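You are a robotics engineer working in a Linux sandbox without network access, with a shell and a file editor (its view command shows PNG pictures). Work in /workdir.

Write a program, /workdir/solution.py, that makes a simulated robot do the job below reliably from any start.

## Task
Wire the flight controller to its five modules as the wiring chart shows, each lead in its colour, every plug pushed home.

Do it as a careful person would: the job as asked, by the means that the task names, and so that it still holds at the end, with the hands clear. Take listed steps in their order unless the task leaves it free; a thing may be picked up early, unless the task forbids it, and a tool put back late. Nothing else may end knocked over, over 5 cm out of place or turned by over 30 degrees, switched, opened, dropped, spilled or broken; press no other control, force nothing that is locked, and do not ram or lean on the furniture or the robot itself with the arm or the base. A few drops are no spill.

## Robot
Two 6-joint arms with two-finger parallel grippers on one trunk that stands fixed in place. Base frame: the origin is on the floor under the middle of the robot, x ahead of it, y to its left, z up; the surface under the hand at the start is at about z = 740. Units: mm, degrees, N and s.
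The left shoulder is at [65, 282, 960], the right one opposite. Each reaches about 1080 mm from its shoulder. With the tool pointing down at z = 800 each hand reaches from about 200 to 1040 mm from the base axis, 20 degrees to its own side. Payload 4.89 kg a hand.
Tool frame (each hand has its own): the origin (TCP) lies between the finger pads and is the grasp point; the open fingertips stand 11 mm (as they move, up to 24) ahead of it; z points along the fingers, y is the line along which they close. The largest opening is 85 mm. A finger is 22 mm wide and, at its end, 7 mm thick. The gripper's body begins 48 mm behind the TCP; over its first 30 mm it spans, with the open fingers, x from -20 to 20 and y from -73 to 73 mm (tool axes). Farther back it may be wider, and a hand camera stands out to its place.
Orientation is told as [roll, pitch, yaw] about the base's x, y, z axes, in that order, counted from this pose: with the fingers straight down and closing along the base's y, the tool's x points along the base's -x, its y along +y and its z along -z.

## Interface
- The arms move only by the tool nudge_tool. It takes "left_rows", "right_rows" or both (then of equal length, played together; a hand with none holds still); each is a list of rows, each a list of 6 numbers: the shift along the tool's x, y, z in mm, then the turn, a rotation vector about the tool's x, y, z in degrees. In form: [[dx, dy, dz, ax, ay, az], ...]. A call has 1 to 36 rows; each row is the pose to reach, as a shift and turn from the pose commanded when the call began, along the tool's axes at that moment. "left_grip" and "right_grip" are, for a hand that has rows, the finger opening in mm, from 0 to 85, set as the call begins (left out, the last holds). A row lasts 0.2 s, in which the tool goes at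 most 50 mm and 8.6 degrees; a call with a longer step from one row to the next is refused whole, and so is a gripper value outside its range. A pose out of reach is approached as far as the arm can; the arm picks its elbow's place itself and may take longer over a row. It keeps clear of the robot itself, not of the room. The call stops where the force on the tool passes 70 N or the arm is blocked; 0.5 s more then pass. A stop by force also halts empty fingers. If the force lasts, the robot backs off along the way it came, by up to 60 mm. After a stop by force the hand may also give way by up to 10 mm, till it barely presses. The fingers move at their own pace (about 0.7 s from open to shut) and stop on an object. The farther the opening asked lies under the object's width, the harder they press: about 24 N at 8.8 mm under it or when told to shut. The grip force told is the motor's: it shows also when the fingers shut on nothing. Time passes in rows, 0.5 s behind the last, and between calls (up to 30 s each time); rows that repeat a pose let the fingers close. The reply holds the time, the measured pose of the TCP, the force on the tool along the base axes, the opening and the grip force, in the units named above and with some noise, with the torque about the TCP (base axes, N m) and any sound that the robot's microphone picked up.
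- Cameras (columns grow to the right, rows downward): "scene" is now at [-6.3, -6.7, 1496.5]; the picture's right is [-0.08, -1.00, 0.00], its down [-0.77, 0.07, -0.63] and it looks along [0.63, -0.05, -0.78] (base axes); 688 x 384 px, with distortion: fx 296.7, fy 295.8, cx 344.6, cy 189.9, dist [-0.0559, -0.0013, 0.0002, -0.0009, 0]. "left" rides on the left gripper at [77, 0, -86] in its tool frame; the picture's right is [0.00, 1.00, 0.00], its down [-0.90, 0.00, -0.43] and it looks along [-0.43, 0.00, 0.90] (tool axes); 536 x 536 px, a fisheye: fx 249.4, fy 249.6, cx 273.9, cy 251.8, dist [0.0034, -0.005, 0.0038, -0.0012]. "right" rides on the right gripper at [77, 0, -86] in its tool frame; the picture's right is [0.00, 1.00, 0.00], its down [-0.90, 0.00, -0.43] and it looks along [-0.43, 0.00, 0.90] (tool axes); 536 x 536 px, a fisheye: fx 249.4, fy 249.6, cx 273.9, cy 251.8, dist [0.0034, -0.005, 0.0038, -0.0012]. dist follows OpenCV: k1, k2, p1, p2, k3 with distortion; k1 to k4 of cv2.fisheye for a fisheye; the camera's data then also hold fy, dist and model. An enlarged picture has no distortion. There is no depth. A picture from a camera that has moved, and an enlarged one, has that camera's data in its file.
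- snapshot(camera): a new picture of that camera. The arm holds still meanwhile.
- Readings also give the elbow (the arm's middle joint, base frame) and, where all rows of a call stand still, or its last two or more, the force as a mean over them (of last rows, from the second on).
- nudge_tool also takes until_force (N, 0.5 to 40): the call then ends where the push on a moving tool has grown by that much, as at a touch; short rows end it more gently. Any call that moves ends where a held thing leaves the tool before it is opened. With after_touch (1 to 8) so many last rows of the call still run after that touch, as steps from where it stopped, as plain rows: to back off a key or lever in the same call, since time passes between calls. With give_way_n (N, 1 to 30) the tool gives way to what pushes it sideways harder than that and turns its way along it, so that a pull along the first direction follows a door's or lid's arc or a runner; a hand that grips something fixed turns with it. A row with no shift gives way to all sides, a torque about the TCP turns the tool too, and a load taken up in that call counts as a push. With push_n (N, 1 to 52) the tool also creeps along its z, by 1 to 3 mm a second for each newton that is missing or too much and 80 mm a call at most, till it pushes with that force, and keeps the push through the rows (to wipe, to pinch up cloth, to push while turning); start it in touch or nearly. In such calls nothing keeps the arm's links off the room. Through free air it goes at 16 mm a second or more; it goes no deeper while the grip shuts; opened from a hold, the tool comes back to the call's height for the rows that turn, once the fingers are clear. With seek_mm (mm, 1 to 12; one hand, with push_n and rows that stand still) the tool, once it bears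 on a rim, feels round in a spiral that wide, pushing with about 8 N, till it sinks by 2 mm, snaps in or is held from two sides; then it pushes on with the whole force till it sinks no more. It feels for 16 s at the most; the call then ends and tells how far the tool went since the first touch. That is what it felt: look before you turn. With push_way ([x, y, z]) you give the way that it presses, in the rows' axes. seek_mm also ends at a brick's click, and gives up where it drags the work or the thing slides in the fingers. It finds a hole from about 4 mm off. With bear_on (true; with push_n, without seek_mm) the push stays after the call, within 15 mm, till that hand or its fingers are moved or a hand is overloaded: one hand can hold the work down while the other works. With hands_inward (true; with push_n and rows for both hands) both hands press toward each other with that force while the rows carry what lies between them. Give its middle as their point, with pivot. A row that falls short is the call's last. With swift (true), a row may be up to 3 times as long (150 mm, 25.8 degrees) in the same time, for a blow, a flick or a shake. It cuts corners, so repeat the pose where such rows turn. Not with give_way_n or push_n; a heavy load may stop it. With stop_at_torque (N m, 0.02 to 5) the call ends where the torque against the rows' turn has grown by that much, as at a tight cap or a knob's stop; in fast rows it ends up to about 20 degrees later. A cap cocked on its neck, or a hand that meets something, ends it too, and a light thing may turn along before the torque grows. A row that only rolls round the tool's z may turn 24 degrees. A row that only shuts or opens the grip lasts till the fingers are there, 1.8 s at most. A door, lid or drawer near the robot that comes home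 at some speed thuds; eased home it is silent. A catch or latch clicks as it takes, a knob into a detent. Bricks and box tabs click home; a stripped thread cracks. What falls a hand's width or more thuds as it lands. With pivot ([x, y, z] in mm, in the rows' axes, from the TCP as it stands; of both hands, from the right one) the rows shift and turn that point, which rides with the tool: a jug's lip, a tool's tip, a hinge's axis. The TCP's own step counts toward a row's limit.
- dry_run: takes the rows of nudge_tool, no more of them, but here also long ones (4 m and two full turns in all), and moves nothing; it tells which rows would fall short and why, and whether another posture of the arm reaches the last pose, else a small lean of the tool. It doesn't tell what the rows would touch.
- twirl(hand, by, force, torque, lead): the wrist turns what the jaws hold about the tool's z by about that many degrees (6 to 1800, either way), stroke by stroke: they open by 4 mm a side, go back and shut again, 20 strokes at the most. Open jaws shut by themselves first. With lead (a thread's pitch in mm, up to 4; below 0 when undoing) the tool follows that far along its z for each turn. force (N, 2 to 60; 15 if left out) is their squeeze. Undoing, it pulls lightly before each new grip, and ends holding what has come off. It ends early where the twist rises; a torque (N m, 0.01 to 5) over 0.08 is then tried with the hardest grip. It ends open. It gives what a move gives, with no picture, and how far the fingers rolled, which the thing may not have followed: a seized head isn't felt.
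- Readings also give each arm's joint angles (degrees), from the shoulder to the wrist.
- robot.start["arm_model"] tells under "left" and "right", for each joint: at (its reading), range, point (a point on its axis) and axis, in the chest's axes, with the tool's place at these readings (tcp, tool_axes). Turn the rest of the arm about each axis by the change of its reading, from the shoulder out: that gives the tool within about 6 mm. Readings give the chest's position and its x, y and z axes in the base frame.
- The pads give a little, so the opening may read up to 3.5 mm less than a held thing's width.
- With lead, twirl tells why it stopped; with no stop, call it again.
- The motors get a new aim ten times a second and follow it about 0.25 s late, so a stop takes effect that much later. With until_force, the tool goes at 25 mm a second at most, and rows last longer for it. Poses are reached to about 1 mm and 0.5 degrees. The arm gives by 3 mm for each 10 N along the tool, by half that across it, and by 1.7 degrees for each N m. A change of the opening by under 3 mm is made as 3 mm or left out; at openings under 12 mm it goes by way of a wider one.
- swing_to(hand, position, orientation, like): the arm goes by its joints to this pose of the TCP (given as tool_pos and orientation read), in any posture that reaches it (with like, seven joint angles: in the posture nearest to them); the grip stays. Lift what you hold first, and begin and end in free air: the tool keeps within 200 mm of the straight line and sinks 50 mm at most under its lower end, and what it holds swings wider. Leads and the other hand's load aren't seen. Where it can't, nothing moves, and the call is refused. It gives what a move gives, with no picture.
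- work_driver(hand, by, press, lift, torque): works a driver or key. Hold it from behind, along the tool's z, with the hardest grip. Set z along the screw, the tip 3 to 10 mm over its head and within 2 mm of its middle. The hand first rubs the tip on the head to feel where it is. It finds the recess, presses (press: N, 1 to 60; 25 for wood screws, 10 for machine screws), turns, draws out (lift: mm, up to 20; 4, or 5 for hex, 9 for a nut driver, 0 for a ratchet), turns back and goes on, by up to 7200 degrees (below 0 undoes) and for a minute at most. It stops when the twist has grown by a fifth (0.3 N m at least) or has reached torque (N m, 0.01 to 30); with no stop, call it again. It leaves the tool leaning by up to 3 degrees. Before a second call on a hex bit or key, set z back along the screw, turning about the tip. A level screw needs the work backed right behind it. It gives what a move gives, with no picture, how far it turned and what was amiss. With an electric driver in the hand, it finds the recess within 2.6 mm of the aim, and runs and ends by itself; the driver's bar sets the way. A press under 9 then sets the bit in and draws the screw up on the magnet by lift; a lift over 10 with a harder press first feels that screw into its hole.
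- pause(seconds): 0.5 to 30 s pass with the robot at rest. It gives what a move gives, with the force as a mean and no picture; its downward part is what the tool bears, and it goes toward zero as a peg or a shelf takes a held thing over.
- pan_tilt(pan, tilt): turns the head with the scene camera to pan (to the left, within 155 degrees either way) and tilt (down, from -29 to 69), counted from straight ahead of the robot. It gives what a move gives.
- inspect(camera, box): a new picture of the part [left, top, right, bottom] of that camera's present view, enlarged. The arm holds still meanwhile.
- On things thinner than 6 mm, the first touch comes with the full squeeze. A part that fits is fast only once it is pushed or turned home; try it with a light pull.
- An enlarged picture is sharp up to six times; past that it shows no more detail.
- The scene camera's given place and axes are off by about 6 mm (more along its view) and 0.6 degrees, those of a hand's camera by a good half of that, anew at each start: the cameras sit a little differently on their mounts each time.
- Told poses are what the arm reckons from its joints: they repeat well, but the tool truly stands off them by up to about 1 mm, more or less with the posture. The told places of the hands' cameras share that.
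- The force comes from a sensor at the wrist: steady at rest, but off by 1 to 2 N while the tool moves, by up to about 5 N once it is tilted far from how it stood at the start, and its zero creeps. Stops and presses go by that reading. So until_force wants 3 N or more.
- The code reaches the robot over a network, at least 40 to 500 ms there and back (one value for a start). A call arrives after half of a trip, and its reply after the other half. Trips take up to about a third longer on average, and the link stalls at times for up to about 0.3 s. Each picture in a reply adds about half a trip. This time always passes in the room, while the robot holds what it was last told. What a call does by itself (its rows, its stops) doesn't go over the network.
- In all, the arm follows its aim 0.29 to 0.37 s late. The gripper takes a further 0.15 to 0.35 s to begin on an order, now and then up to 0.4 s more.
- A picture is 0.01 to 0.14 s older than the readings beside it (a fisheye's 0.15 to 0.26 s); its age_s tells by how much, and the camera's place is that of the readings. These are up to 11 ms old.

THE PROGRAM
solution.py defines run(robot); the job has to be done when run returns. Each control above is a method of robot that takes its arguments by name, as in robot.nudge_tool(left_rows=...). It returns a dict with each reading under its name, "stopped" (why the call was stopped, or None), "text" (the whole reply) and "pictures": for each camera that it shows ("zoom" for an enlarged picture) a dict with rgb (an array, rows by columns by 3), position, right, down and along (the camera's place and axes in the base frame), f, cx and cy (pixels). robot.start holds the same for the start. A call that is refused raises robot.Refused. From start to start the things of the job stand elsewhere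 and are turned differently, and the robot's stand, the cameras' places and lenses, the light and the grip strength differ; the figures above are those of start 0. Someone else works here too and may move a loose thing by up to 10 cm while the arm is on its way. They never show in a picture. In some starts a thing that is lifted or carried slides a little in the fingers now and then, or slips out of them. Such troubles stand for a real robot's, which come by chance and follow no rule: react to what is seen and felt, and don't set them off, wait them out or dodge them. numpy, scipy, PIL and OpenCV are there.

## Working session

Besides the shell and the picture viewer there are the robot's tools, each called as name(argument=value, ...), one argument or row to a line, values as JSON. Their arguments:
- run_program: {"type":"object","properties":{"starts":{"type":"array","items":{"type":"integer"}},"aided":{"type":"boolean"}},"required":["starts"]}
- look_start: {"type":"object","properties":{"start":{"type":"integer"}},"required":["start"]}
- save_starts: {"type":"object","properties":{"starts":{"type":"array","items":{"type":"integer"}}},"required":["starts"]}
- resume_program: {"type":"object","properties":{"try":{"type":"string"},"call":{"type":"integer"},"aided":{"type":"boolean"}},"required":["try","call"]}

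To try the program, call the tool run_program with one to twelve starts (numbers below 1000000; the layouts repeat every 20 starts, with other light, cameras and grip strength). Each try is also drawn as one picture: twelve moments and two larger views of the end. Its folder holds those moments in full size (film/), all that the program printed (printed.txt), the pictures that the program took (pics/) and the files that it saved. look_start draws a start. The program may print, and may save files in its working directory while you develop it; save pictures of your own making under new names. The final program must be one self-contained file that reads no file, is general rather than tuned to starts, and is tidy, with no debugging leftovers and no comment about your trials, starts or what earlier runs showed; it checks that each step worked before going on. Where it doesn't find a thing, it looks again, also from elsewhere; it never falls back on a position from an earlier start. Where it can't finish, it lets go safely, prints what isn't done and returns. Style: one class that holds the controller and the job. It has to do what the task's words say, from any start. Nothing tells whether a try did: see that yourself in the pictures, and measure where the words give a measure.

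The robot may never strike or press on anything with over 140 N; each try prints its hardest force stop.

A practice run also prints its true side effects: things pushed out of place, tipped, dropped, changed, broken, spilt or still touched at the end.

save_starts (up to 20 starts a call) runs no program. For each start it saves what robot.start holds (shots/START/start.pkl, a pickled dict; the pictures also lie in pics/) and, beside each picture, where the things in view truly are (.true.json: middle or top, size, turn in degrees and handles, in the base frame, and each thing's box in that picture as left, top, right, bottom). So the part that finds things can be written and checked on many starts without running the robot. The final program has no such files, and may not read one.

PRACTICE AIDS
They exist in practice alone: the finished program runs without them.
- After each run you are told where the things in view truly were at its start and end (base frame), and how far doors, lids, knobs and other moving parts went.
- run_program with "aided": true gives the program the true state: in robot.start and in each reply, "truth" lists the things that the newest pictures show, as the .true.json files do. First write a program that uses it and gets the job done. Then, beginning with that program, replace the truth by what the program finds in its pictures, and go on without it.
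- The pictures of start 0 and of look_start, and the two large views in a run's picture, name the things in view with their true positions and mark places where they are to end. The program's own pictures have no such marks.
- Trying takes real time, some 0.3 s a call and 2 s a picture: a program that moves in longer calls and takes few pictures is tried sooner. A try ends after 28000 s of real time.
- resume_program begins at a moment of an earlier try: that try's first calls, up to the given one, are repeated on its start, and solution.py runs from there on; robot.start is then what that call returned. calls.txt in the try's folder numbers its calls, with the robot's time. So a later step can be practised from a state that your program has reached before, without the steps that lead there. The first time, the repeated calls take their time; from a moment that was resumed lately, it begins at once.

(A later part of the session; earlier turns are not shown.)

```bash
cd /workdir && sed -n 1,480p solution.py
```

```text
"""Wires the flight controller to its five modules as the chart shows.

One hand picks a lead up by a plug and lets it hang, the other hand takes the hanging plug, and each
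hand then pushes its plug home, steered by its own camera.  Lengths are in mm, angles in degrees.
A pose is the six numbers x, y, z, roll, pitch, yaw.
"""
import itertools
from types import SimpleNamespace

import cv2
import numpy as np
from scipy.optimize import least_squares, linear_sum_assignment
from scipy.spatial.transform import Rotation

UP = np.array([0.0, 0.0, 1.0])
SIDE = {"left": 1, "right": -1}
OTHER = {"left": "right", "right": "left"}
TABLE_HEIGHT = 740.0

# The board's own frame: origin on the middle port, x to the back, y to the left, z up.
PORTS = np.array([[0.0, 72.0 - 36.0 * i, 0.0] for i in range(5)])
MODULES = np.array([[78.0, 144.0 - 72.0 * i, 0.0] for i in range(5)])
SOCKETS = np.vstack([PORTS, MODULES])
SOCKET_HEIGHT = 35.0
SOCKET_RADIUS = 7.6
BOARD_GUESS = np.array([700.0, 0.0, TABLE_HEIGHT + SOCKET_HEIGHT])  # the middle of the search for it
BOARD_BOXES = np.array([
    [[-43, -191, -99], [159, 191, -28]],  # plate
    [[-31, -92, -99], [27, 92, 0]],       # controller
    [[50, -169, -99], [93, 169, 0]],      # modules
    [[97, -170, -99], [152, 170, 20]],    # their domes and housings
    [[120, -172, -99], [132, -116, 71]],  # antennas
], float)

# The chart's own plane, x to the right and y down: the middles of its boxes and the ends of its lower edge.
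CHART_CELLS = np.array([[x, 46.0 * row] for x in (0.0, 270.0) for row in range(5)])
CHART_EDGE = np.array([[-75.0, 215.0], [345.0, 215.0]])
# The room that the leaning chart takes up, from the middle of its lower edge.
CHART_BOXES = np.array([[[45.0 * step - 8, -212, -99], [185, 212, 67 * (step + 1)]] for step in range(4)])

# A plug is told by its tip and by its axis, which runs from the tip to the cord.
PIN_LENGTH = 9.0
PLUG_WIDTH = 13.0
PLUG_LENGTH = 46.0
CORD_LENGTH = 350.0
CORD_BEND = 66.0     # about the length in which a hanging cord turns from its plug's way to straight down
HOLDING_PITCH = 55.0
HOLDING_YAW = 110.0  # of the left hand when the lead hangs from it
TAKING_YAW = -58.0   # and when it takes the hanging plug; together they set the twist that the cord gets

# The fingers hold a plug aslant, so that the camera sees it both on the table and over a socket.  On the table,
# each pitch has the fingers' lowest edge so far from the plug's tip; the first is best.
TABLE_GRASPS = [(55.0, 28.0), (35.0, 31.0), (10.0, 37.0)]
SLIDING_GRASP = TABLE_GRASPS[2]  # steep enough to slide in from the pin's end and push a neighbour aside
RUN_UP = 42.0
UPRIGHT_PITCH = -35.0
PAD_POINT = np.array([-1.0, 0.0, 15.0])
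UPRIGHT_GRIP = SimpleNamespace(tip=np.array([16.2, 0.0, 39.6]), axis=np.array([-0.574, 0.0, -0.819]))
FINGER_LENGTH = 24.0
LOWEST_EDGE = np.array([-11.0, 0.0, FINGER_LENGTH])
FINGER_TIPS = np.array([[x, y, FINGER_LENGTH] for x in (-11.0, 11.0) for y in (-20.0, 20.0)])
HAND_SPHERES = np.array([  # x, y, z and radius in the tool's frame
    [0, 13, 0, 12], [0, -13, 0, 12], [0, 24, -32, 16], [0, -24, -32, 16], [0, 30, -62, 24], [0, -30, -62, 24],
    [0, 0, -80, 38], [0, 0, -120, 45], [0, 0, -180, 48], [80, 0, -92, 25], [52, 0, -112, 24], [-50, 0, -100, 22],
], float)
ARM_RADIUS = 60.0
# How far the middle of a path may be drawn towards the shoulder and upwards; the first is best.
BOWS = [(0, 0), (0, 60), (80, 0), (80, 80), (160, 30), (240, 30), (-80, 0), (0, -60), (200, -80)]

# The leads' colours as log(red / green) and log(blue / green), in a picture that shows the sockets' rims grey.
COLOURS = {"red": (0.92, -0.03), "yellow": (0.17, -1.05), "green": (-0.7, -0.46), "blue": (-0.46, 0.5),
           "white": (-0.01, -0.005)}

# Where to look for leads: camera, middle (x, y) and half size (x, y) in the board's frame; nearer looks come second.
SURVEYS = [[("scene", 45, 260, 305, 280), ("scene", 45, -260, 305, 280)],
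           [("left", 150, 250, 200, 260), ("left", -120, 230, 180, 260),
            ("right", 150, -250, 200, 260), ("right", -120, -230, 180, 260)]]
HOME_TOLERANCE = 1.1  # how proud a plug may measure and still be home
PATIENCE = 12  # setbacks that one lead may have


# ---------------------------------------------------------------- geometry and cameras

def unit(v):
    v = np.asarray(v, float)
    return v / np.maximum(np.linalg.norm(v, axis=-1, keepdims=True), 1e-9)


def dot(a, b):
    return (a * b).sum(-1)


def heading(yaw):
    return np.array([np.cos(np.radians(yaw)), np.sin(np.radians(yaw)), 0.0])


def azimuth(v):
    return float(np.degrees(np.arctan2(v[1], v[0])))


def turn_z(yaw):
    return Rotation.from_euler("z", yaw, degrees=True).as_matrix()


def axes_of(pose):
    """The tool's axes (columns) in a pose."""
    return Rotation.from_euler("xyz", np.asarray(pose)[..., -3:], degrees=True).as_matrix() * [-1.0, 1.0, -1.0]


def pose_with(tool_point, place, angles):
    """The pose with these angles in which a point of the tool is at a place."""
    return np.r_[place - axes_of(angles) @ tool_point, angles]


def carrying(grip, tip, yaw):
    """The pose in which a gripped plug stands upright with its tip at a place."""
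    return pose_with(grip.tip, tip, [0.0, -np.degrees(np.arctan2(-grip.axis[0], -grip.axis[2])), yaw])


def finger_tips(pose):
    return pose[:3] + FINGER_TIPS @ axes_of(pose).T


def upright(tip):
    return SimpleNamespace(tip=tip, axis=UP)


def shifted(pose, shift):
    return pose + np.r_[shift, 0, 0, 0]


def raised(pose, height):
    return shifted(pose, height * UP)


def drawn_back(pose, length):
    return shifted(pose, -length * axes_of(pose)[:, 2])


def wound(pose, joints, side):
    """The pose with whole turns added to its yaw, so that it agrees with the first and the last joint."""
    turns = np.round((side * (joints[-1] - joints[0]) - pose[5]) / 360)
    return np.r_[pose[:5], pose[5] + 360 * turns]


def rows_to(start, poses):
    turns = Rotation.from_matrix(axes_of(start).T @ axes_of(poses)).as_rotvec(degrees=True)
    return np.c_[(poses[:, :3] - start[:3]) @ axes_of(start), turns]


def corners(centre, half):
    return centre + np.array(list(itertools.product((-1, 1), repeat=3))) * half


def make_view(picture, error=np.zeros(6)):
    """A picture with its camera; error is the mount's shift and turn in the camera's own axes."""
    told = Rotation.from_matrix(np.c_[picture["right"], picture["down"], picture["along"]]).as_matrix()
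    return SimpleNamespace(
        picture=picture, rgb=picture["rgb"], centre=np.array([picture["cx"], picture["cy"]]),
        focal=np.array([picture["f"], picture.get("fy", picture["f"])]),
        model=picture.get("model"), dist=picture.get("dist"),
        position=picture["position"] + told @ error[:3],
        axes=told @ Rotation.from_rotvec(error[3:], degrees=True).as_matrix())


def project(view, points):
    """Pixels of points; those outside the lens's field land far off the picture."""
    q = (np.asarray(points, float) - view.position) @ view.axes
    side = np.maximum(np.hypot(q[..., 0], q[..., 1]), 1e-9)
    angle = np.arctan2(side, q[..., 2])
    radius = angle if view.model == "fisheye" else np.tan(np.minimum(angle, 1.4))
    if view.model is not None:
        terms = view.dist if view.model == "fisheye" else view.dist[:2]
        radius = radius * (1 + sum(k * radius ** (2 * i + 2) for i, k in enumerate(terms)))
        radius = np.where(angle < 1.06, radius, 9.0)
    return view.centre + view.focal * q[..., :2] * (radius / side)[..., None]


def rays(view, pixels):
    """Directions of pixels in an enlarged picture."""
    flat = (np.asarray(pixels, float) - view.centre) / view.focal
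    return unit(np.concatenate([flat, np.ones_like(flat[..., :1])], -1) @ view.axes.T)


def on_level(view, pixels, height):
    way = rays(view, pixels)
    return view.position + way * ((height - view.position[2]) / way[..., 2:])


def in_picture(view, pixels, margin=2):
    size = np.array(view.rgb.shape[1::-1])
    return ((pixels >= margin) & (pixels <= size - 1 - margin)).all(-1)


def sample(image, pixels):
    """The image's values at pixels of any shape."""
    flat = np.asarray(pixels, np.float32).reshape(-1, 2)
    padded = np.resize(flat, (-(-len(flat) // 512), 512, 2))
    values = cv2.remap(image, padded, None, cv2.INTER_LINEAR, borderMode=cv2.BORDER_REPLICATE)
    return values.reshape(-1, *image.shape[2:])[:len(flat)].reshape(np.shape(pixels)[:-1] + image.shape[2:])


def plan_grid(centre, yaw, half_x, half_y, step):
    """Points of a level patch, laid out as the robot sees it: rows from the back, columns from the left."""
    x, y = np.meshgrid(np.arange(half_x, -half_x - 1e-6, -step), np.arange(half_y, -half_y - 1e-6, -step),
                       indexing="ij")
    return centre + x[..., None] * heading(yaw) + y[..., None] * heading(yaw + 90)


def rectify(view, points):
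    """What the picture shows at a grid of points, and where it shows anything."""
    pixels = project(view, points)
    image = view.rgb.astype(np.float32)
    middle = tuple(n // 2 for n in pixels.shape[:2])
    spacing = np.linalg.norm(pixels[middle] - pixels[middle[0] - 1, middle[1] - 1]) / np.sqrt(2)
    if 1.3 < spacing < 30:
        image = cv2.GaussianBlur(image, (0, 0), 0.4 * spacing)
    return sample(image, pixels), in_picture(view, pixels)


# ---------------------------------------------------------------- the board

def find_board(view, centre, yaws, half_x, half_y, step):
    """Looks for the pattern of ten sockets; gives the board's origin, its yaw and the match (0 to 1)."""
    grid = plan_grid(centre, 0, half_x + 150, half_y + 190, step)
    image, seen = rectify(view, grid)
    n = int(11.5 / step)
    r = np.hypot(*np.mgrid[-n:n + 1, -n:n + 1]) * step
    ring = cv2.GaussianBlur(((r > 3.2) & (r < SOCKET_RADIUS)).astype(np.float32), (0, 0), 0.7)
    grey = np.log(image[..., 0] + 20)
    match = cv2.matchTemplate(cv2.copyMakeBorder(grey, n, n, n, n, cv2.BORDER_REPLICATE), ring,
                              cv2.TM_CCOEFF_NORMED)
    match = cv2.dilate(np.maximum(match, 0) * seen, np.ones((3, 3))).astype(np.float32)
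    match = cv2.GaussianBlur(match, (0, 0), 0.8)
    best = (None, 0.0, 0.0)
    for yaw in yaws:
        total = np.zeros_like(match)
        for x, y, _ in SOCKETS @ turn_z(yaw).T / step:
            total += cv2.warpAffine(match, np.float32([[1, 0, y], [0, 1, x]]), match.shape[::-1])
        peak = np.unravel_index(total.argmax(), total.shape)
        if total[peak] / len(SOCKETS) > best[2]:
            best = (grid[peak], float(yaw), float(total[peak]) / len(SOCKETS))
    return best


def socket_rim(view, centre, reach=3.0):
    """Fits the bright ring of a socket near centre; gives its middle, or None."""
    grey = cv2.GaussianBlur(view.rgb[..., 0].astype(np.float32), (0, 0), 0.7)
    angles = np.linspace(0, 2 * np.pi, 48, endpoint=False)
    spokes = np.c_[np.cos(angles), np.sin(angles), 0 * angles]
    steps = np.linspace(-reach, reach, 25)
    shifts = np.array([[x, y, 0.0] for x in steps for y in steps])
    inner, outer = (sample(grey, project(view, centre + shifts[:, None] + (SOCKET_RADIUS + d) * spokes))
                    for d in (-0.7, 0.7))
    centre = centre + shifts[np.clip(np.log((inner + 20) / (outer + 20)), -0.3, 0.6).mean(1).argmax()]
    radius = SOCKET_RADIUS
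    for width in (1.2, 0.8):
        radii = radius + np.linspace(-width, width, 33)
        pixels = project(view, centre + radii[:, None, None] * spokes)
        profile = sample(grey, pixels)
        fall = np.maximum(profile[:-1] - profile[1:], 0) ** 2 + 1e-9
        found = (fall * (radii[:-1, None] + radii[1:, None]) / 2).sum(0) / fall.sum(0)
        good = in_picture(view, pixels).all(0) & (profile[0] + 20 > 1.15 * (profile[-1] + 20))
        terms = np.c_[spokes[:, :2], np.ones(len(spokes))]
        for limit in (0.6, 0.35, 0.25):
            if good.sum() < 28:
                return None
            fit = np.linalg.lstsq(terms[good], found[good], rcond=None)[0]
            good &= np.abs(terms @ fit - found) < limit
        centre, radius = centre + [fit[0], fit[1], 0], fit[2]
    if good.sum() < 28 or abs(radius - SOCKET_RADIUS) > 0.9:
        return None
    return centre


def adjust(sightings, origin, yaw):
    """Fits the board's origin and yaw and each camera's mount error to the sockets seen in several pictures."""
    cameras = ["scene", "left", "right"]
    spread = np.array([[6, 6, 9, 0.6, 0.6, 0.6]] + 2 * [[3.5, 3.5, 5, 0.35, 0.35, 0.35]]
                      + len(sightings) * [[0.4, 0.4, 0.4, 0.05, 0.05, 0.05]])

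    def misfit(x):
        errors, sockets, rest = x[4:].reshape(-1, 6), x[:3] + SOCKETS @ turn_z(x[3]).T, []
        for sighting, own in zip(sightings, errors[3:]):
            view = make_view(sighting.view.picture, errors[cameras.index(sighting.camera)] + own)
            points = sockets[sighting.sockets]
            scale = np.linalg.norm(points - view.position, axis=1, keepdims=True) / view.focal
            rest.append(((project(view, points) - sighting.pixels) * scale / 0.08).ravel())
        return np.concatenate(rest + [(errors / spread).ravel()])

    x = least_squares(misfit, np.r_[origin, yaw, np.zeros(spread.size)], max_nfev=12).x
    return x[:3], x[3], dict(zip(cameras, x[4:].reshape(-1, 6)))



# ---------------------------------------------------------------- the chart

def lettering(image):
    """The light writing in a dark patch, cut out and brought to one size and contrast."""
    grey = image[..., 0]
    x, y, width, height = cv2.boundingRect((grey > (grey.min() + grey.max()) / 2).astype(np.uint8))
    word = cv2.GaussianBlur(cv2.resize(grey[y:y + height + 1, x:x + width + 1], (64, 20)), (0, 0), 1.0)
    return unit((word - word.mean()).ravel())


def board_lettering(view, sockets, yaw):
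    """The number or name that stands before each socket."""
    sizes = len(PORTS) * [(11.0, 12.0)] + len(MODULES) * [(8.0, 24.0)]
    return np.array([lettering(rectify(view, plan_grid(socket - 22 * heading(yaw), yaw, *size, 0.4))[0])
                     for socket, size in zip(sockets, sizes)])


def chart_frame(image):
    """The mapping from the chart's own plane into a picture of about 1 mm a pixel, found from its dark boxes."""
    bright = image.max(-1)
    light = (bright > 0.55 * np.percentile(bright, 90)).astype(np.uint8)
    _, labels, stats, _ = cv2.connectedComponentsWithStats(light, connectivity=4)
    solid = ((light == 0) | (stats[labels, cv2.CC_STAT_AREA] < 700)).astype(np.uint8)
    found = []
    for narrowest, widest in ((21, 75), (61, 170)):
        opened = cv2.morphologyEx(solid, cv2.MORPH_OPEN, np.ones((17, narrowest)))
        count, labels, stats, centres = cv2.connectedComponentsWithStats(opened)
        found += sorted((centres[i] for i in range(1, count) if stats[i, cv2.CC_STAT_WIDTH] < widest
                         and stats[i, cv2.CC_STAT_AREA] > 45 * narrowest and light[labels == i].mean() > 0.12),
                        key=lambda centre: centre[1])[:len(PORTS)]
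    if len(found) < len(CHART_CELLS):
        return None
    frame = cv2.findHomography(CHART_CELLS, np.array(found))[0]
    if frame is None or np.abs(cv2.perspectiveTransform(CHART_CELLS[None], frame) - found).max() > 4:
        return None
    return frame


def read_chart(view, plane, names):
    """Each colour's two sockets, and the ends of the chart's lower edge; plane is a grid near the chart's face."""
    frame = chart_frame(rectify(view, plane)[0])
    if frame is None:
        return None

    def places(spots):
        return sample(plane.astype(np.float32), cv2.perspectiveTransform(spots, frame))

    def patch(centre, half_width, half_height):
        spots = np.stack(np.meshgrid(np.arange(-half_width, half_width, 0.5),
                                     np.arange(-half_height, half_height, 0.5)), -1)
        return rectify(view, places(centre + spots))[0]

    rows = len(PORTS)
    words = np.array([lettering(patch(cell, 17 if i < rows else 50, 15)) for i, cell in enumerate(CHART_CELLS)])
    bands = np.array([chroma(np.median(patch(cell + [115, 8], 60, 3), axis=(0, 1))) for cell in CHART_CELLS[:rows]])
    hues = [unit(np.c_[tints, np.full(rows, 0.3)]) for tints in (bands, list(COLOURS.values()))]
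    misfits = [1 - words[:rows] @ names[:rows].T, 1 - words[rows:] @ names[rows:].T, 1 - hues[0] @ hues[1].T]
    ports, modules, colours = picks = [linear_sum_assignment(misfit)[1] for misfit in misfits]
    if max(misfit[range(rows), pick].max() for misfit, pick in zip(misfits, picks)) > 0.3:
        return None
    return SimpleNamespace(
        wanted={list(COLOURS)[c]: (int(p), rows + int(m)) for p, m, c in zip(ports, modules, colours)},
        edge=on_level(view, project(view, places(CHART_EDGE[None])[0]), TABLE_HEIGHT))

# ---------------------------------------------------------------- the arms

def arm_geometry(model, chest, side):
    """The lengths of a six-joint arm whose second to fourth axes are parallel."""
    point, axis = np.array(model["point"]), unit(model["axis"])

    def across(v, *normals):
        return float(np.linalg.norm(v - sum(n * (v @ n) for n in normals)))

    return SimpleNamespace(
        side=side, base=point[0] + chest, limits=np.array(model["range"])[[0, 1, 3, 4, 5, 6]],
        upper=across(point[3] - point[1], axis[1]), fore=across(point[4] - point[3], axis[1]),
        wrist=across(point[6] - point[4], axis[1], axis[6]), offset=(point[5] - point[0]) @ axis[1],
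        hand=abs((np.array(model["tcp"]) - point[5]) @ axis[6]))


def posture(arm, position, axes):
    """Elbow-up joints for tool poses, how many degrees they keep off their limits, and points along the arm."""
    z = axes[..., 2]
    wrist = position - arm.hand * z
    w = wrist - arm.base
    swing = np.arctan2(w[..., 1], w[..., 0]) - np.arcsin(np.clip(arm.offset / np.hypot(w[..., 0], w[..., 1]), -1, 1))
    out = np.stack([np.cos(swing), np.sin(swing), 0 * swing], -1)
    normal = np.cross(UP, out)
    link = unit(np.cross(z, normal))
    ahead, high = dot(w - arm.wrist * link, out), (w - arm.wrist * link)[..., 2]
    elbow = np.arccos(np.clip((ahead ** 2 + high ** 2 - arm.upper ** 2 - arm.fore ** 2)
                              / (2 * arm.upper * arm.fore), -1, 1))
    shoulder = np.arctan2(ahead, high) - np.arctan2(arm.fore * np.sin(elbow), arm.upper + arm.fore * np.cos(elbow))
    joints = np.degrees(np.stack([
        -arm.side * swing, shoulder, elbow, shoulder + elbow - np.arctan2(-link[..., 2], dot(link, out)),
        np.arccos(-arm.side * dot(z, normal)),
        arm.side * np.arctan2(dot(np.cross(link, axes[..., 0]), z), -dot(link, axes[..., 0]))], -1))
    spare = np.minimum(joints - arm.limits[:, 0], arm.limits[:, 1] - joints).min(-1)
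    spare = np.minimum(spare, np.minimum(joints[..., 2] - 12, 75 - np.abs(joints[..., 4] - 90)))
    bend = arm.base + arm.upper * (np.sin(shoulder)[..., None] * out + np.cos(shoulder)[..., None] * UP)
    end = arm.base + ahead[..., None] * out + high[..., None] * UP
    points = [bend + (end - bend) * share for share in np.linspace(0, 1, 6)] + [wrist - arm.wrist * link, wrist]
    return SimpleNamespace(joints=joints, spare=spare, points=np.stack(points, -2))


def eased(shares):
    return shares * shares * (3 - 2 * shares)


def bezier(points, shares):
    points = np.array(points, float)[:, None]
    while len(points) > 1:
        points = points[:-1] + (points[1:] - points[:-1]) * shares[:, None]
    return points[0]


def box_clearance(points, boxes):
    """Distances of points from the nearest of some boxes, each given by its lowest and highest corner."""
    outside = np.maximum(boxes[:, 0] - points[..., None, :], points[..., None, :] - boxes[:, 1])
    return np.linalg.norm(np.maximum(outside, 0), axis=-1).min(-1, initial=999.0)

# ---------------------------------------------------------------- plugs in pictures

def chroma(rgb):
    level = np.log(np.asarray(rgb, np.float32) + 12)
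    return level[..., ::2] - level[..., 1:2]


def colour_map(rgb, colour):
    """How much each pixel looks like a lead of this colour, from 0 to 1."""
    tint, own = chroma(rgb), np.float32(COLOURS[colour])
    if colour == "white":
        return np.clip(1.8 - np.linalg.norm(tint - own, axis=-1) / 0.11, 0, 1)
    share = tint @ own / (own @ own)
    astray = np.linalg.norm(tint - share[..., None] * own, axis=-1)
    least = 0.5 if colour == "blue" else 0.3
    return np.clip((share - least) / 0.22, 0, 1) * np.clip(2 - astray / (0.1 + 0.15 * np.abs(share)), 0, 1)


def edge_map(rgb, blur):
    """Thin edges, each as its strength (0 to 1) times the cosine and the sine of twice its normal's angle."""
    level = cv2.GaussianBlur(rgb.astype(np.float32), (0, 0), blur)
    light = cv2.GaussianBlur(level, (0, 0), 5 * blur) + 20
    dx, dy = (cv2.Sobel(level, cv2.CV_32F, *order) * blur / 8 / light for order in ((1, 0), (0, 1)))
    double = np.stack([dot(dx, dx) - dot(dy, dy), 2 * dot(dx, dy)], -1)
    size = np.linalg.norm(double, axis=-1) ** 0.5 + 1e-6
    angle = np.arctan2(double[..., 1], double[..., 0]) / 2
    grid = np.stack(np.meshgrid(*map(np.arange, size.shape[::-1])), -1)
    step = 1.5 * blur * np.stack([np.cos(angle), np.sin(angle)], -1)
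    ridge = np.maximum(size - (sample(size, grid + step) + sample(size, grid - step)) / 2, 0)
    return double * (ridge / (size + 0.05) * 1.5 / size ** 2)[..., None]


def plug_model():
    """Lines and patches on a plug, as offsets along its axis, towards the camera and sideways."""
    def spots(along, radius, angle):
        along, radius, angle = np.broadcast_arrays(along, radius, np.radians(angle))
        return 0.99 * np.stack([along, radius * np.cos(angle), radius * np.sin(angle)], -1).reshape(-1, 3)

    def line(first, last):
        return spots(*np.linspace(first, last, 7).T)

    lines, weights = [], []
    for side in (-1, 1):
        for first, last, weight in (((2.2, 2.75), (6, 2.75), 1.0), ((0.1, 1.4), (1.6, 2.65), 0.5),
                                    ((10.2, 7.0), (16.3, 7.0), 1.0), ((17.5, 6.75), (36, 6.75), 1.0),
                                    ((39.5, 3.95), (48, 2.8), 1.0)):
            lines.append(line((*first, 87 * side), (*last, 87 * side)))
            weights.append(weight)
        for along, radius, reach, weight in ((0.05, 1.3, 50, 0.4), (9.3, 6.3, 60, 0.5), (10.0, 7.0, 70, 0.7),
                                             (16.6, 6.85, 70, 2.0), (36.6, 6.75, 70, 1.0), (37.8, 5.55, 60, 0.5),
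                                             (37.9, 4.15, 70, 1.0), (48.2, 2.8, 50, 0.4)):
            lines.append(line((along, radius, 0), (along, radius, reach * side)))
            weights.append(weight)
    return SimpleNamespace(
        lines=np.array(lines), weights=np.array(weights) / sum(weights),
        body=spots([[19], [23], [27], [31], [34]], 6.75, [-40, 0, 40]), ring=spots([[11.5], [14.5]], 7.0, [-35, 0, 35]),
        relief=spots([[40], [42], [44]], 3.5, [-25, 0, 25]), beside=spots([[19], [25], [31], [42]], 9.5, [-90, 90]))


PLUG = plug_model()


def plug_pixels(view, tips, axes, spots):
    """Pixels of the model's spots for many plugs."""
```

```bash
cd /workdir && sed -n 480,960p solution.py
```

```text
    """Pixels of the model's spots for many plugs."""
    sideways = unit(np.cross(axes, view.position - tips))
    frames = np.stack([axes, np.cross(sideways, axes), sideways], -2)
    return project(view, tips[:, None] + spots.reshape(-1, 3) @ frames).reshape(len(tips), *spots.shape[:-1], 2)


def plug_scorer(view, colour):
    """A function that tells, for many plugs, how well their colours agree with the picture."""
    rgb = cv2.GaussianBlur(view.rgb.astype(np.float32), (0, 0), 0.8)
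    painted, bright = colour_map(rgb, colour).astype(np.float32), np.log(rgb.max(-1) + 10)

    def score(tips, axes):
        body, ring, relief, beside = (plug_pixels(view, tips, axes, spots)
                                      for spots in (PLUG.body, PLUG.ring, PLUG.relief, PLUG.beside))
        darker = np.clip((sample(bright, body).mean(1, keepdims=True) - sample(bright, relief)) / 0.6, 0, 1)
        amiss = 0.5 * sample(painted, beside).mean(1) + 0.3 * (colour != "white") * sample(painted, ring).mean(1)
        return (sample(painted, body) * in_picture(view, body)).mean(1) * (0.5 + 0.5 * darker.mean(1)) * (1 - amiss)

    return score


def outline_score(view, edges, tips, axes):
    """How well the outlines of many plugs lie on the picture's edges."""
    pixels = plug_pixels(view, tips, axes, PLUG.lines)
    x, y = np.moveaxis(unit(np.diff(pixels, axis=2)), -1, 0)
    found = sample(edges, (pixels[:, :, 1:] + pixels[:, :, :-1]) / 2)
    return np.maximum((y * y - x * x) * found[..., 0] - 2 * x * y * found[..., 1], 0).mean(2) @ PLUG.weights


def fit_plug(view, colour, guess, shifts, turns):
    """The plug that suits the picture best; shifts and turns are the ways it may lie off the guess, one sigma long."""
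    shifts, turns, middle = np.array(shifts, float), np.array(turns, float), guess.tip + 23 * guess.axis
    millimetre = view.focal[0] / np.linalg.norm(middle - view.position)
    edges = edge_map(view.rgb, max(0.9, 0.14 * millimetre))
    colours = plug_scorer(view, colour)
    trust = 0.2 if colour == "white" else 1.0
    random = np.random.default_rng(0)

    def plugs(x):
        axes = Rotation.from_rotvec(x[:, len(shifts):] @ turns, degrees=True).apply(np.array(guess.axis))
        return middle + x[:, :len(shifts)] @ shifts - 23 * axes, axes

    def merit(x, blurred, gain):
        return trust * colours(*plugs(x)) + gain * outline_score(view, blurred, *plugs(x)) - 0.004 * dot(x, x)

    x = 1.2 * random.standard_normal((3000, len(shifts) + len(turns)))
    for blur, gain, rounds in ((0.7, 8, 14), (0.3, 5, 20), (0.1, 3, 20)):
        blurred = cv2.GaussianBlur(edges, (0, 0), blur * millimetre)
        x = x[np.argsort(-merit(x, blurred, gain))[:160]]
        merits = merit(x, blurred, gain)
        for _ in range(rounds):
            leader = x[np.argsort(-merits)[random.integers(25, size=len(x))]]
            trial = x + random.uniform(0.3, 0.9, (len(x), 1)) * (leader - x + random.permutation(x)
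                                                                 - random.permutation(x))
            tried = merit(trial, blurred, gain)
            x, merits = np.where((tried > merits)[:, None], trial, x), np.maximum(tried, merits)
    tips, axes = plugs(x[[merits.argmax()]])
    return SimpleNamespace(tip=tips[0], axis=axes[0], colour=colours(tips, axes)[0],
                           outline=outline_score(view, blurred, tips, axes)[0])


def leeway(kind, axes):
    """The shifts and turns by which a plug may be off its expected place; axes are those of the hand."""
    x, y, z = np.eye(3)
    return {"spotted": ([2 * x, 2 * y, 0.5 * z], [8 * z]),
            "lying": ([7 * x, 7 * y, 1.0 * z], [2.5 * x, 2.5 * y, 10 * z]),
            "swinging": (16 * np.eye(3), [4 * x, 4 * y]),
            "kinked": (18 * np.eye(3), [14 * x, 14 * y]),
            "hanging": (3 * np.eye(3), [2 * x, 2 * y]),
            "seated": ([0.3 * x, 0.3 * y, 2.5 * z], [0.7 * x, 0.7 * y]),
            "held": (axes.T * [[3.0], [0.4], [3.0]], axes.T * [[0.6], [11.0], [0.6]])}[kind]


def spot_plugs(view, colour, places):
    """Plugs of one colour that lie level with their bodies at some of these places."""
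    score = plug_scorer(view, colour)
    ways = np.array([heading(yaw) for yaw in range(0, 360, 15)])
    scores = np.array([score(places - 26.5 * way, np.tile(way, (len(places), 1))) for way in ways])
    plugs = []
    while scores.max() > 0.58 and len(plugs) < 6:
        way, place = np.unravel_index(scores.argmax(), scores.shape)
        guess = SimpleNamespace(tip=places[place] - 26.5 * ways[way], axis=ways[way])
        plugs.append(fit_plug(view, colour, guess, *leeway("spotted", np.eye(3))))
        scores[:, np.linalg.norm(places - places[place], axis=1) < 12] = 0
    return [plug for plug in plugs if plug.colour > 0.76 and plug.outline > 0.13]


def best_pair(plugs):
    """The two clearest plugs that are not the same one."""
    plugs = sorted(plugs, key=lambda plug: -plug.colour - 3 * plug.outline)
    return plugs[:1] + [plug for plug in plugs[1:]
                        if np.linalg.norm(plug.tip - plugs[0].tip + 23 * (plug.axis - plugs[0].axis)) > 12][:1]


def unbroken(painted, grid, plugs):
    """Whether a cord shows all the way between two plugs, as it does where no other lies across it."""
    labels = cv2.connectedComponents((painted > 0.5).astype(np.uint8))[1]
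    first, second = (set(labels[np.linalg.norm(grid - plug.tip - 56 * plug.axis, axis=-1) < 7]) for plug in plugs)
    return bool(first & second - {0})


def bare_table(image, seen):
    """The pixels that have the picture's prevailing colour."""
    tint = chroma(image)
    return np.linalg.norm(tint - np.median(tint[seen], axis=0), axis=-1) < 0.2


def clutter(view, middle, way, width):
    """How much of the ground that the fingers sweep, on both sides of a thing so wide, is taken up (0 to 1)."""
    image, seen = rectify(view, plan_grid(middle, azimuth(way), 50, 50, 1.0))
    along, across = np.abs(np.mgrid[-50:51, -50:51])
    return 1 - float(bare_table(image, seen)[(along < 16) & (across > width / 2 + 5) & (across < 21)].mean())


def cord_stretches(painted, grid):
    """Places on long, thin lines of a colour, each with the line's way."""
    _, labels, stats, _ = cv2.connectedComponentsWithStats((painted > 0.5).astype(np.uint8))
    points, stretches = grid[(labels > 0) & (stats[labels, cv2.CC_STAT_AREA] > 150)], []
    for point in points[::20]:
        near = points[np.linalg.norm(points - point, axis=1) < 14]
        _, spread, ways = np.linalg.svd(near - near.mean(0), full_matrices=False)
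        if len(near) > 25 and spread[1] < 0.33 * spread[0]:
            stretches.append(SimpleNamespace(middle=near.mean(0), way=ways[0]))
    return stretches


# ---------------------------------------------------------------- the controller and the job

class Wiring:
    """Drives the robot through the job.  A step that goes wrong raises RuntimeError, and run() takes it up."""

    def __init__(self, robot):
        self.robot = robot
        self.reading = robot.start
        chest = np.array(robot.start["chest position"])
        self.arms = {hand: arm_geometry(robot.start["arm_model"][hand], chest, SIDE[hand]) for hand in SIDE}
        self.wide = dict(robot.start["pictures"])
        self.start_pose = {hand: self.pose(hand) for hand in SIDE}
        self.aim = dict(self.start_pose)  # the poses last asked for
        self.error = {camera: np.zeros(6) for camera in self.wide}
        self.balance = {camera: np.ones(3) for camera in self.wide}  # gains that undo a colour cast
        self.origin, self.yaw = BOARD_GUESS, 0.0
        self.chart = None       # its lower edge
        self.wanted = {}        # colour: its port and its module, in the order of work
        self.seated = {}        # socket: the colour of the plug in it
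        self.unchecked = set()  # sockets whose plugs were not seen to be home since a hand worked near them
        self.doubted = set()    # sockets whose plugs may well have been pulled out again
        self.lead = None        # the colour in work
        self.held = {}          # hand: its plug, in the tool's frame
        self.spoiled = set()    # hands whose grip is of no more use
        self.loose_end = None   # about where the plug is that no hand holds
        self.tried = []         # places where a hand went to take something, twice if it got nothing
        self.awkward = []       # sockets and yaws at which a plug did not go home
        self.setbacks = dict.fromkeys([None, *COLOURS], 0)

    # ------------------------------------------------------------ moving

    def pose(self, hand):
        """The tool's pose, with the yaw counted the way the wrist is wound."""
        pose = np.r_[self.reading[hand + "_tool_pos"], self.reading[hand + "_orientation"]]
        return wound(pose, self.reading[hand + "_joint angles"], SIDE[hand])

    def force(self, hand):
        return np.array(self.reading[hand + "_wrist_force"])

    def gap(self, hand):
        return self.reading[hand + "_finger_gap"]

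    def heard(self, sound):
        return any(line.startswith("heard") and sound in line for line in self.reading["text"].splitlines())

    def nudge(self, paths, grip=None, guard=None):
        """Plays a row for each pose; raises if a plug has left the fingers meanwhile."""
        orders = {"until_force": guard} if guard else {}
        for hand, poses in paths.items():
            orders[hand + "_rows"] = rows_to(self.aim[hand], poses).tolist()
            if grip is not None:
                orders[hand + "_grip"] = grip
        self.reading = self.robot.nudge_tool(**orders)
        for hand, poses in paths.items():
            self.aim[hand] = self.pose(hand) if self.reading["stopped"] else poses[-1]
        if self.heard("pop"):
            self.doubted = self.doubted | set(self.seated)
        lost = [hand for hand in self.held if self.gap(hand) < 0.8 * PLUG_WIDTH]
        for hand in lost:
            self.part_with(hand)
        if lost:
            raise RuntimeError("a plug slipped out of the fingers")
        if self.reading["stopped"] and not guard:
            raise RuntimeError("a move was stopped: " + self.reading["stopped"])

    def route(self, hand, poses):
        """A path, as a function of its share, that ends in the last pose and is bent towards the others.

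        Where it would leave the arm's reach or come near something, it is bowed out of the way, and the tool may
        be set upright in its middle.
        """
        points = [self.aim[hand]] + [self.wound(hand, pose) for pose in np.atleast_2d(poses)]
        inward = heading(azimuth(self.arms[hand].base - points[-1][:3]))
        pitch = bezier(points, np.array([0.5]))[0, 4]

        def bowed(bow):
            return lambda shares: bezier(points, shares) + np.outer(np.sin(np.pi * shares), bow)

        def lack(path):
            return sum(max(enough - self.room(hand, pose), 0) for pose in path(np.linspace(0, 1, 24)[1:]))

        enough = np.clip(min(self.room(hand, points[0]), self.room(hand, points[-1])), -20, 0) - 3
        paths = [bowed(np.r_[near * inward + high * UP, 0, tilt, 0]) for tilt in (0, -pitch / 2, -pitch)
                 for near, high in BOWS]
        return next((path for path in paths if not lack(path)), None) or min(paths, key=lack)

    def gets_there(self, hand, poses):
        """Whether the whole route to these poses lies within the arm's reach."""
        path = self.route(hand, poses)(np.linspace(0, 1, 40))
        return posture(self.arms[hand], path[:, :3], axes_of(path)).spare.min() > 0

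    def glide(self, goals, speed=240.0, grip=None):
        """Takes hands along their routes, with a gentle start and stop."""
        paths, count, fine = {}, 2.0, np.linspace(0, 1, 50)
        for hand, poses in goals.items():
            pose, aim = self.pose(hand), self.aim[hand]
            self.aim[hand] = np.where(np.abs(pose - aim) > 0.7, pose, aim)
            paths[hand] = self.route(hand, poses)
            steps = np.diff(paths[hand](eased(fine)), axis=0) * len(fine)
            count = max(count, np.linalg.norm(steps[:, :3], axis=1).max() / (0.2 * speed),
                        np.linalg.norm(steps[:, 3:], axis=1).max() / 7.5)
        shares = np.r_[eased(np.linspace(0, 1, int(count) + 2)[1:]), 1]
        for part in np.array_split(shares, -(-len(shares) // 36)):
            self.nudge({hand: path(part) for hand, path in paths.items()}, grip)
            if any(np.linalg.norm((self.pose(hand) - self.aim[hand])[:3]) > 15 for hand in paths):
                raise RuntimeError("a move fell short")

    def creep(self, hand, shift, speed, guard=None):
        """Shifts a hand's aim at an even pace; with a guard, only till the push has grown by so many newtons."""
        count = int(np.clip(np.ceil(np.linalg.norm(shift) / (0.2 * speed)), 1, 35))
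        shares = np.r_[np.arange(1, count + 1), count] / count
        self.nudge({hand: bezier([self.aim[hand], shifted(self.aim[hand], shift)], shares)}, guard=guard)
        return not self.reading["stopped"]

    def set_fingers(self, hand, opening):
        if hand in self.held:
            self.part_with(hand)
        self.nudge({hand: np.tile(self.aim[hand], (3, 1))}, opening)

    def wound(self, hand, pose):
        return wound(pose, posture(self.arms[hand], pose[:3], axes_of(pose)).joints, SIDE[hand])

    def way_up(self, hand):
        """A pose above the hand by which it leaves the table, if it is still near it."""
        return raised(self.pose(hand), np.clip(self.table + 300 - self.pose(hand)[2], 0, 100))

    def park(self):
        """Takes the empty hands back, up and out to their own sides."""
        goals = {}
        for hand, side in SIDE.items():
            pose, parking = self.pose(hand), np.array([450.0, 450.0 * side, 1060.0, 0.0, 0.0, 0.0])
            if hand not in self.held and np.linalg.norm(pose - parking) > 20:
                if self.gap(hand) < 20:
                    self.set_fingers(hand, 24)
                back = drawn_back(pose, np.clip(1060 - pose[2], 0, 120))
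                goals[hand] = [raised(back, np.clip(1060 - back[2], 0, 100)), parking]
        if goals:
            self.glide(goals)

    # ------------------------------------------------------------ places

    @property
    def table(self):
        return self.origin[2] - SOCKET_HEIGHT

    def from_board(self, points):
        return self.origin + np.asarray(points, float) @ turn_z(self.yaw).T

    def on_board(self, points):
        return (points - self.origin) @ turn_z(self.yaw)

    def home(self, socket):
        """A plug as it stands when it is home in this socket."""
        return upright(self.from_board(SOCKETS[socket]) - PIN_LENGTH * UP)

    def plug_boxes(self, height, but=None):
        sockets = SOCKETS[[socket for socket in self.seated if socket != but]]
        return sockets.reshape(-1, 1, 3) + [[-7, -7, 0], [7, 7, height]]

    def clearance(self, points, but=None):
        """How far points are from the chart, the board and the plugs in all sockets but one."""
        clear = box_clearance(self.on_board(points), np.vstack([BOARD_BOXES, self.plug_boxes(55, but)]))
        if self.chart is None:
            return clear
        on_chart = (points - self.chart.mean(0)) @ turn_z(azimuth(self.chart[0] - self.chart[1]) - 90)
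        return np.minimum(clear, box_clearance(on_chart, CHART_BOXES))

    def room(self, hand, pose, but=None):
        """How far hand and arm keep from the table and what stands on it; far below 0 for a pose out of reach."""
        arm = posture(self.arms[hand], pose[:3], axes_of(pose))
        if arm.spare < 3:
            return -100.0
        points = np.vstack([pose[:3] + HAND_SPHERES[:, :3] @ axes_of(pose).T, arm.points])
        radii = np.r_[HAND_SPHERES[:, 3], np.full(len(arm.points), ARM_RADIUS)]
        return float((np.minimum(self.clearance(points, but), points[:, 2] - self.table) - radii).min())

    def room_from_cords(self, pose, but):
        """How far the hand keeps from the cords that rise from the plugs in all sockets but one."""
        points = self.on_board(pose[:3] + HAND_SPHERES[:, :3] @ axes_of(pose).T)
        return float((box_clearance(points, self.plug_boxes(95, but)) - HAND_SPHERES[:, 3]).min())

    # ------------------------------------------------------------ looking

    def look(self, camera, points):
        """An enlarged picture that takes in these points, as far as the camera sees them."""
        view = make_view(self.wide[camera], self.error[camera])
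        if camera in SIDE:
            then, now = self.start_pose[camera], self.pose(camera)
            turn = axes_of(now) @ axes_of(then).T
            view.position, view.axes = now[:3] + turn @ (view.position - then[:3]), turn @ view.axes
        size = np.array(view.rgb.shape[1::-1])
        pixels = np.clip(project(view, np.reshape(points, (-1, 3))), 0, size)
        half = np.maximum(np.ptp(pixels, axis=0), size / 6) / 2
        middle = np.clip((pixels.min(0) + pixels.max(0)) / 2, half, size - half)
        box = [int(v) for v in np.r_[middle - half, middle + half]]
        picture = self.robot.inspect(camera=camera, box=box)["pictures"]["zoom"]
        rgb = np.minimum(picture["rgb"] * self.balance[camera], 255).round().astype(np.uint8)
        return make_view(dict(picture, rgb=rgb), self.error[camera])

    def show(self, hand, target, pitch, yaw, distance):
        """Takes a hand's camera to where it has a place on the board in clear view, if there is room for that."""
        spot = np.array([77.0, 0.0, -86.0]) + distance * unit([-0.15, 0, 1])
        pose = pose_with(spot, self.from_board(target), [0.0, pitch, self.yaw + yaw])
        if self.room(hand, pose) < 30:
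            return False
        self.glide({hand: pose}, grip=60)
        return True

    def locate(self, camera, guess, kind, colour=None):
        """Measures a plug near its expected place, looking a second time more widely; None if it is not there."""
        shifts, turns = map(np.array, leeway(kind, axes_of(self.pose(camera)) if camera in SIDE else np.eye(3)))
        for scale in (1.0, 1.8):
            half = 14 + 2.2 * scale * np.linalg.norm(shifts, axis=0)
            view = self.look(camera, corners(guess.tip + 23 * guess.axis, half + 8 * np.abs(guess.axis)))
            plug = fit_plug(view, colour or self.lead, guess, scale * shifts, scale * turns)
            if plug.colour > (0.3 if kind in ("held", "seated") else 0.65) and plug.outline > 0.14:
                return plug
        return None

    # ------------------------------------------------------------ the plug in a hand

    def held_plug(self, hand):
        pose, grip = self.pose(hand), self.held[hand]
        return SimpleNamespace(tip=pose[:3] + axes_of(pose) @ grip.tip, axis=axes_of(pose) @ grip.axis)

    def hold(self, hand, plug):
        pose = self.pose(hand)
        self.held[hand] = SimpleNamespace(tip=(plug.tip - pose[:3]) @ axes_of(pose), axis=plug.axis @ axes_of(pose))

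    def part_with(self, hand):
        self.loose_end = self.held_plug(hand).tip
        self.spoiled.discard(hand)
        del self.held[hand]

    def close_on(self, hand, plug):
        """Shuts the fingers and checks that they hold the plug."""
        self.set_fingers(hand, 0)
        if abs(self.gap(hand) - PLUG_WIDTH) > 1.8:
            raise RuntimeError("the fingers did not close on the plug")
        self.hold(hand, plug)
        self.held[hand].tip[1] = self.held[hand].axis[1] = 0.0  # the pads have drawn it into their middle
        self.held[hand].axis = unit(self.held[hand].axis)

    def measure_grip(self, hand):
        """Sees how the plug sits in the fingers now; tells whether it showed."""
        plug = self.locate(hand, self.held_plug(hand), "held")
        if plug:
            self.hold(hand, plug)
        return plug is not None

    def give_up_grip(self, hand, why):
        self.spoiled.add(hand)
        raise RuntimeError(why)

    # ------------------------------------------------------------ getting to know the place

    def set_up(self):
        """Finds the board, measures it and the cameras' mounts, and reads the chart."""
        self.park()
        sighting = self.find_the_board()
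        self.calibrate([sighting])
        view = make_view(sighting.view.picture, self.error["scene"])
        chart = self.find_the_chart(board_lettering(view, self.from_board(SOCKETS), self.yaw))
        self.chart = chart.edge
        # The middle modules come first, so that a hand from the side never reaches over a plug.
        self.wanted = dict(sorted(chart.wanted.items(), key=lambda lead: abs(SOCKETS[lead[1][1], 1] - 1)))

    def find_the_board(self):
        """Finds the board with the head's camera, turning the head if need be."""
        for head in (None, (0, 50), (25, 50), (-25, 50), (0, 35)):
            if head:
                self.reading = self.robot.pan_tilt(pan=head[0], tilt=head[1])
                self.wide["scene"] = self.robot.snapshot(camera="scene")["pictures"]["scene"]
            view = self.look("scene", corners(BOARD_GUESS, [300, 420, 0]))
            self.origin, self.yaw, _ = find_board(view, BOARD_GUESS, np.arange(-45.0, 46.0), 300, 350, 1.5)
            sighting = self.sight_board("scene")
            if sighting:
                return sighting
        raise RuntimeError("the board is not to be seen")

    def sight_board(self, camera):
        """Measures the sockets in a new picture, and the camera's colour cast on them; None if too few show."""
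        view = self.look(camera, self.from_board(corners(np.array([30.0, 0.0, 0.0]), [65, 175, 0])))
        origin, yaw, match = find_board(view, self.origin, self.yaw + np.arange(-2.0, 2.1), 15, 15, 1.0)
        if match < 0.55:
            return None
        rims = {i: socket_rim(view, origin + turn_z(yaw) @ socket) for i, socket in enumerate(SOCKETS)}
        sockets = [i for i in rims if rims[i] is not None]
        if len(sockets) < 6:
            return None
        middles = np.array([rims[i] for i in sockets])
        rings = middles[:, None] + [(SOCKET_RADIUS - 2) * heading(angle) for angle in range(0, 360, 15)]
        gains = self.balance[camera] / np.median(sample(view.rgb, project(view, rings)), axis=(0, 1))
        self.balance[camera] = gains / gains.min()
        return SimpleNamespace(camera=camera, view=view, sockets=sockets, pixels=project(view, middles))

    def calibrate(self, sightings):
        """Shows the board to both hands from three sides, and fits its place and the cameras' mounts to that."""
        for hand, side in SIDE.items():
            for pitch, yaw in ((40, 95), (-25, 0), (-35, -80)):
                if self.show(hand, [40, 30 * side, 0], pitch, yaw * side, 270):
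                    sightings.append(self.sight_board(hand) or self.sight_board(hand))
            self.park()
        sightings = [sighting for sighting in sightings if sighting]
        if any(sum(sighting.camera == hand for sighting in sightings) < 2 for hand in SIDE):
            raise RuntimeError("a hand's camera does not see the board")
        self.origin, self.yaw, self.error = adjust(sightings, self.origin, self.yaw)

    def find_the_chart(self, names):
        """Reads the chart that leans behind the board, with the head's camera or else with a hand's."""
        face = plan_grid(np.zeros(3), 0, 240, 400, 1.0) @ Rotation.from_euler("y", 57, degrees=True).as_matrix()
        for camera, y in (("scene", 0), ("scene", 150), ("scene", -150), ("left", 50), ("right", -50)):
            middle = np.array([330.0, y, 90.0])
            if camera in SIDE and not self.show(camera, middle, -50, 0, 520):
                continue
            plane = self.from_board(middle + face)
            chart = read_chart(self.look(camera, plane[::40, ::40]), plane, names)
            self.park()
            if chart:
                return chart
        raise RuntimeError("the chart cannot be read")

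    # ------------------------------------------------------------ finding a lead

    def in_sight(self, view, places):
        """Which places on the table lie neither under nor behind the board or the chart."""
        ways = (view.position - places) / (view.position - places)[:, 2:]
        heights = np.r_[0:60:6, 60:270:30][:, None]
        return self.clearance(places[:, None] + heights * ways[:, None]).min(1) > 1

    def survey(self, colours, camera, x, y, half_x, half_y):
        """Looks over a part of the table; gives, by colour, the plugs that lie there and stretches of cord."""
        plugs, cords = {colour: [] for colour in colours}, {colour: [] for colour in colours}
        middle = [x, y, 7 - SOCKET_HEIGHT]
        if camera in SIDE and not self.show(camera, middle, -10, 0, 430):
            return plugs, cords
        grid = plan_grid(self.from_board(middle), self.yaw, half_x, half_y, 1.5)
        view = self.look(camera, grid[::20, ::20])
        self.park()
        image, seen = rectify(view, grid)
        bright = image.max(-1)
        on_table = seen & (cv2.blur(bare_table(image, seen).astype(np.float32), (31, 31)) > 0.45)
        by_dark = cv2.erode(bright, np.ones((21, 21))) < 0.6 * cv2.blur(bright, (5, 5))
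        likely = on_table & by_dark & (np.indices(seen.shape).sum(0) % 2 == 0)
        for colour in colours:
            painted = (colour_map(image, colour) * seen).astype(np.float32)
            if colour == "white":
                painted *= image.mean(-1) > 1.12 * cv2.medianBlur(image.mean(-1).astype(np.uint8), 51)
            places = grid[likely & (cv2.blur(painted, (5, 5)) > 0.55)]
            places = places[self.in_sight(view, places)]
            plugs[colour] = pair = best_pair(spot_plugs(view, colour, places) if len(places) else [])
            for plug in pair:
                plug.covered = len(pair) == 2 and not unbroken(painted, grid, pair)
                plug.clutter = clutter(view, plug.tip + 36 * plug.axis, plug.axis, PLUG_WIDTH)
                plug.clutter_ahead = clutter(view, plug.tip - 14 * plug.axis, plug.axis, PLUG_WIDTH)
```

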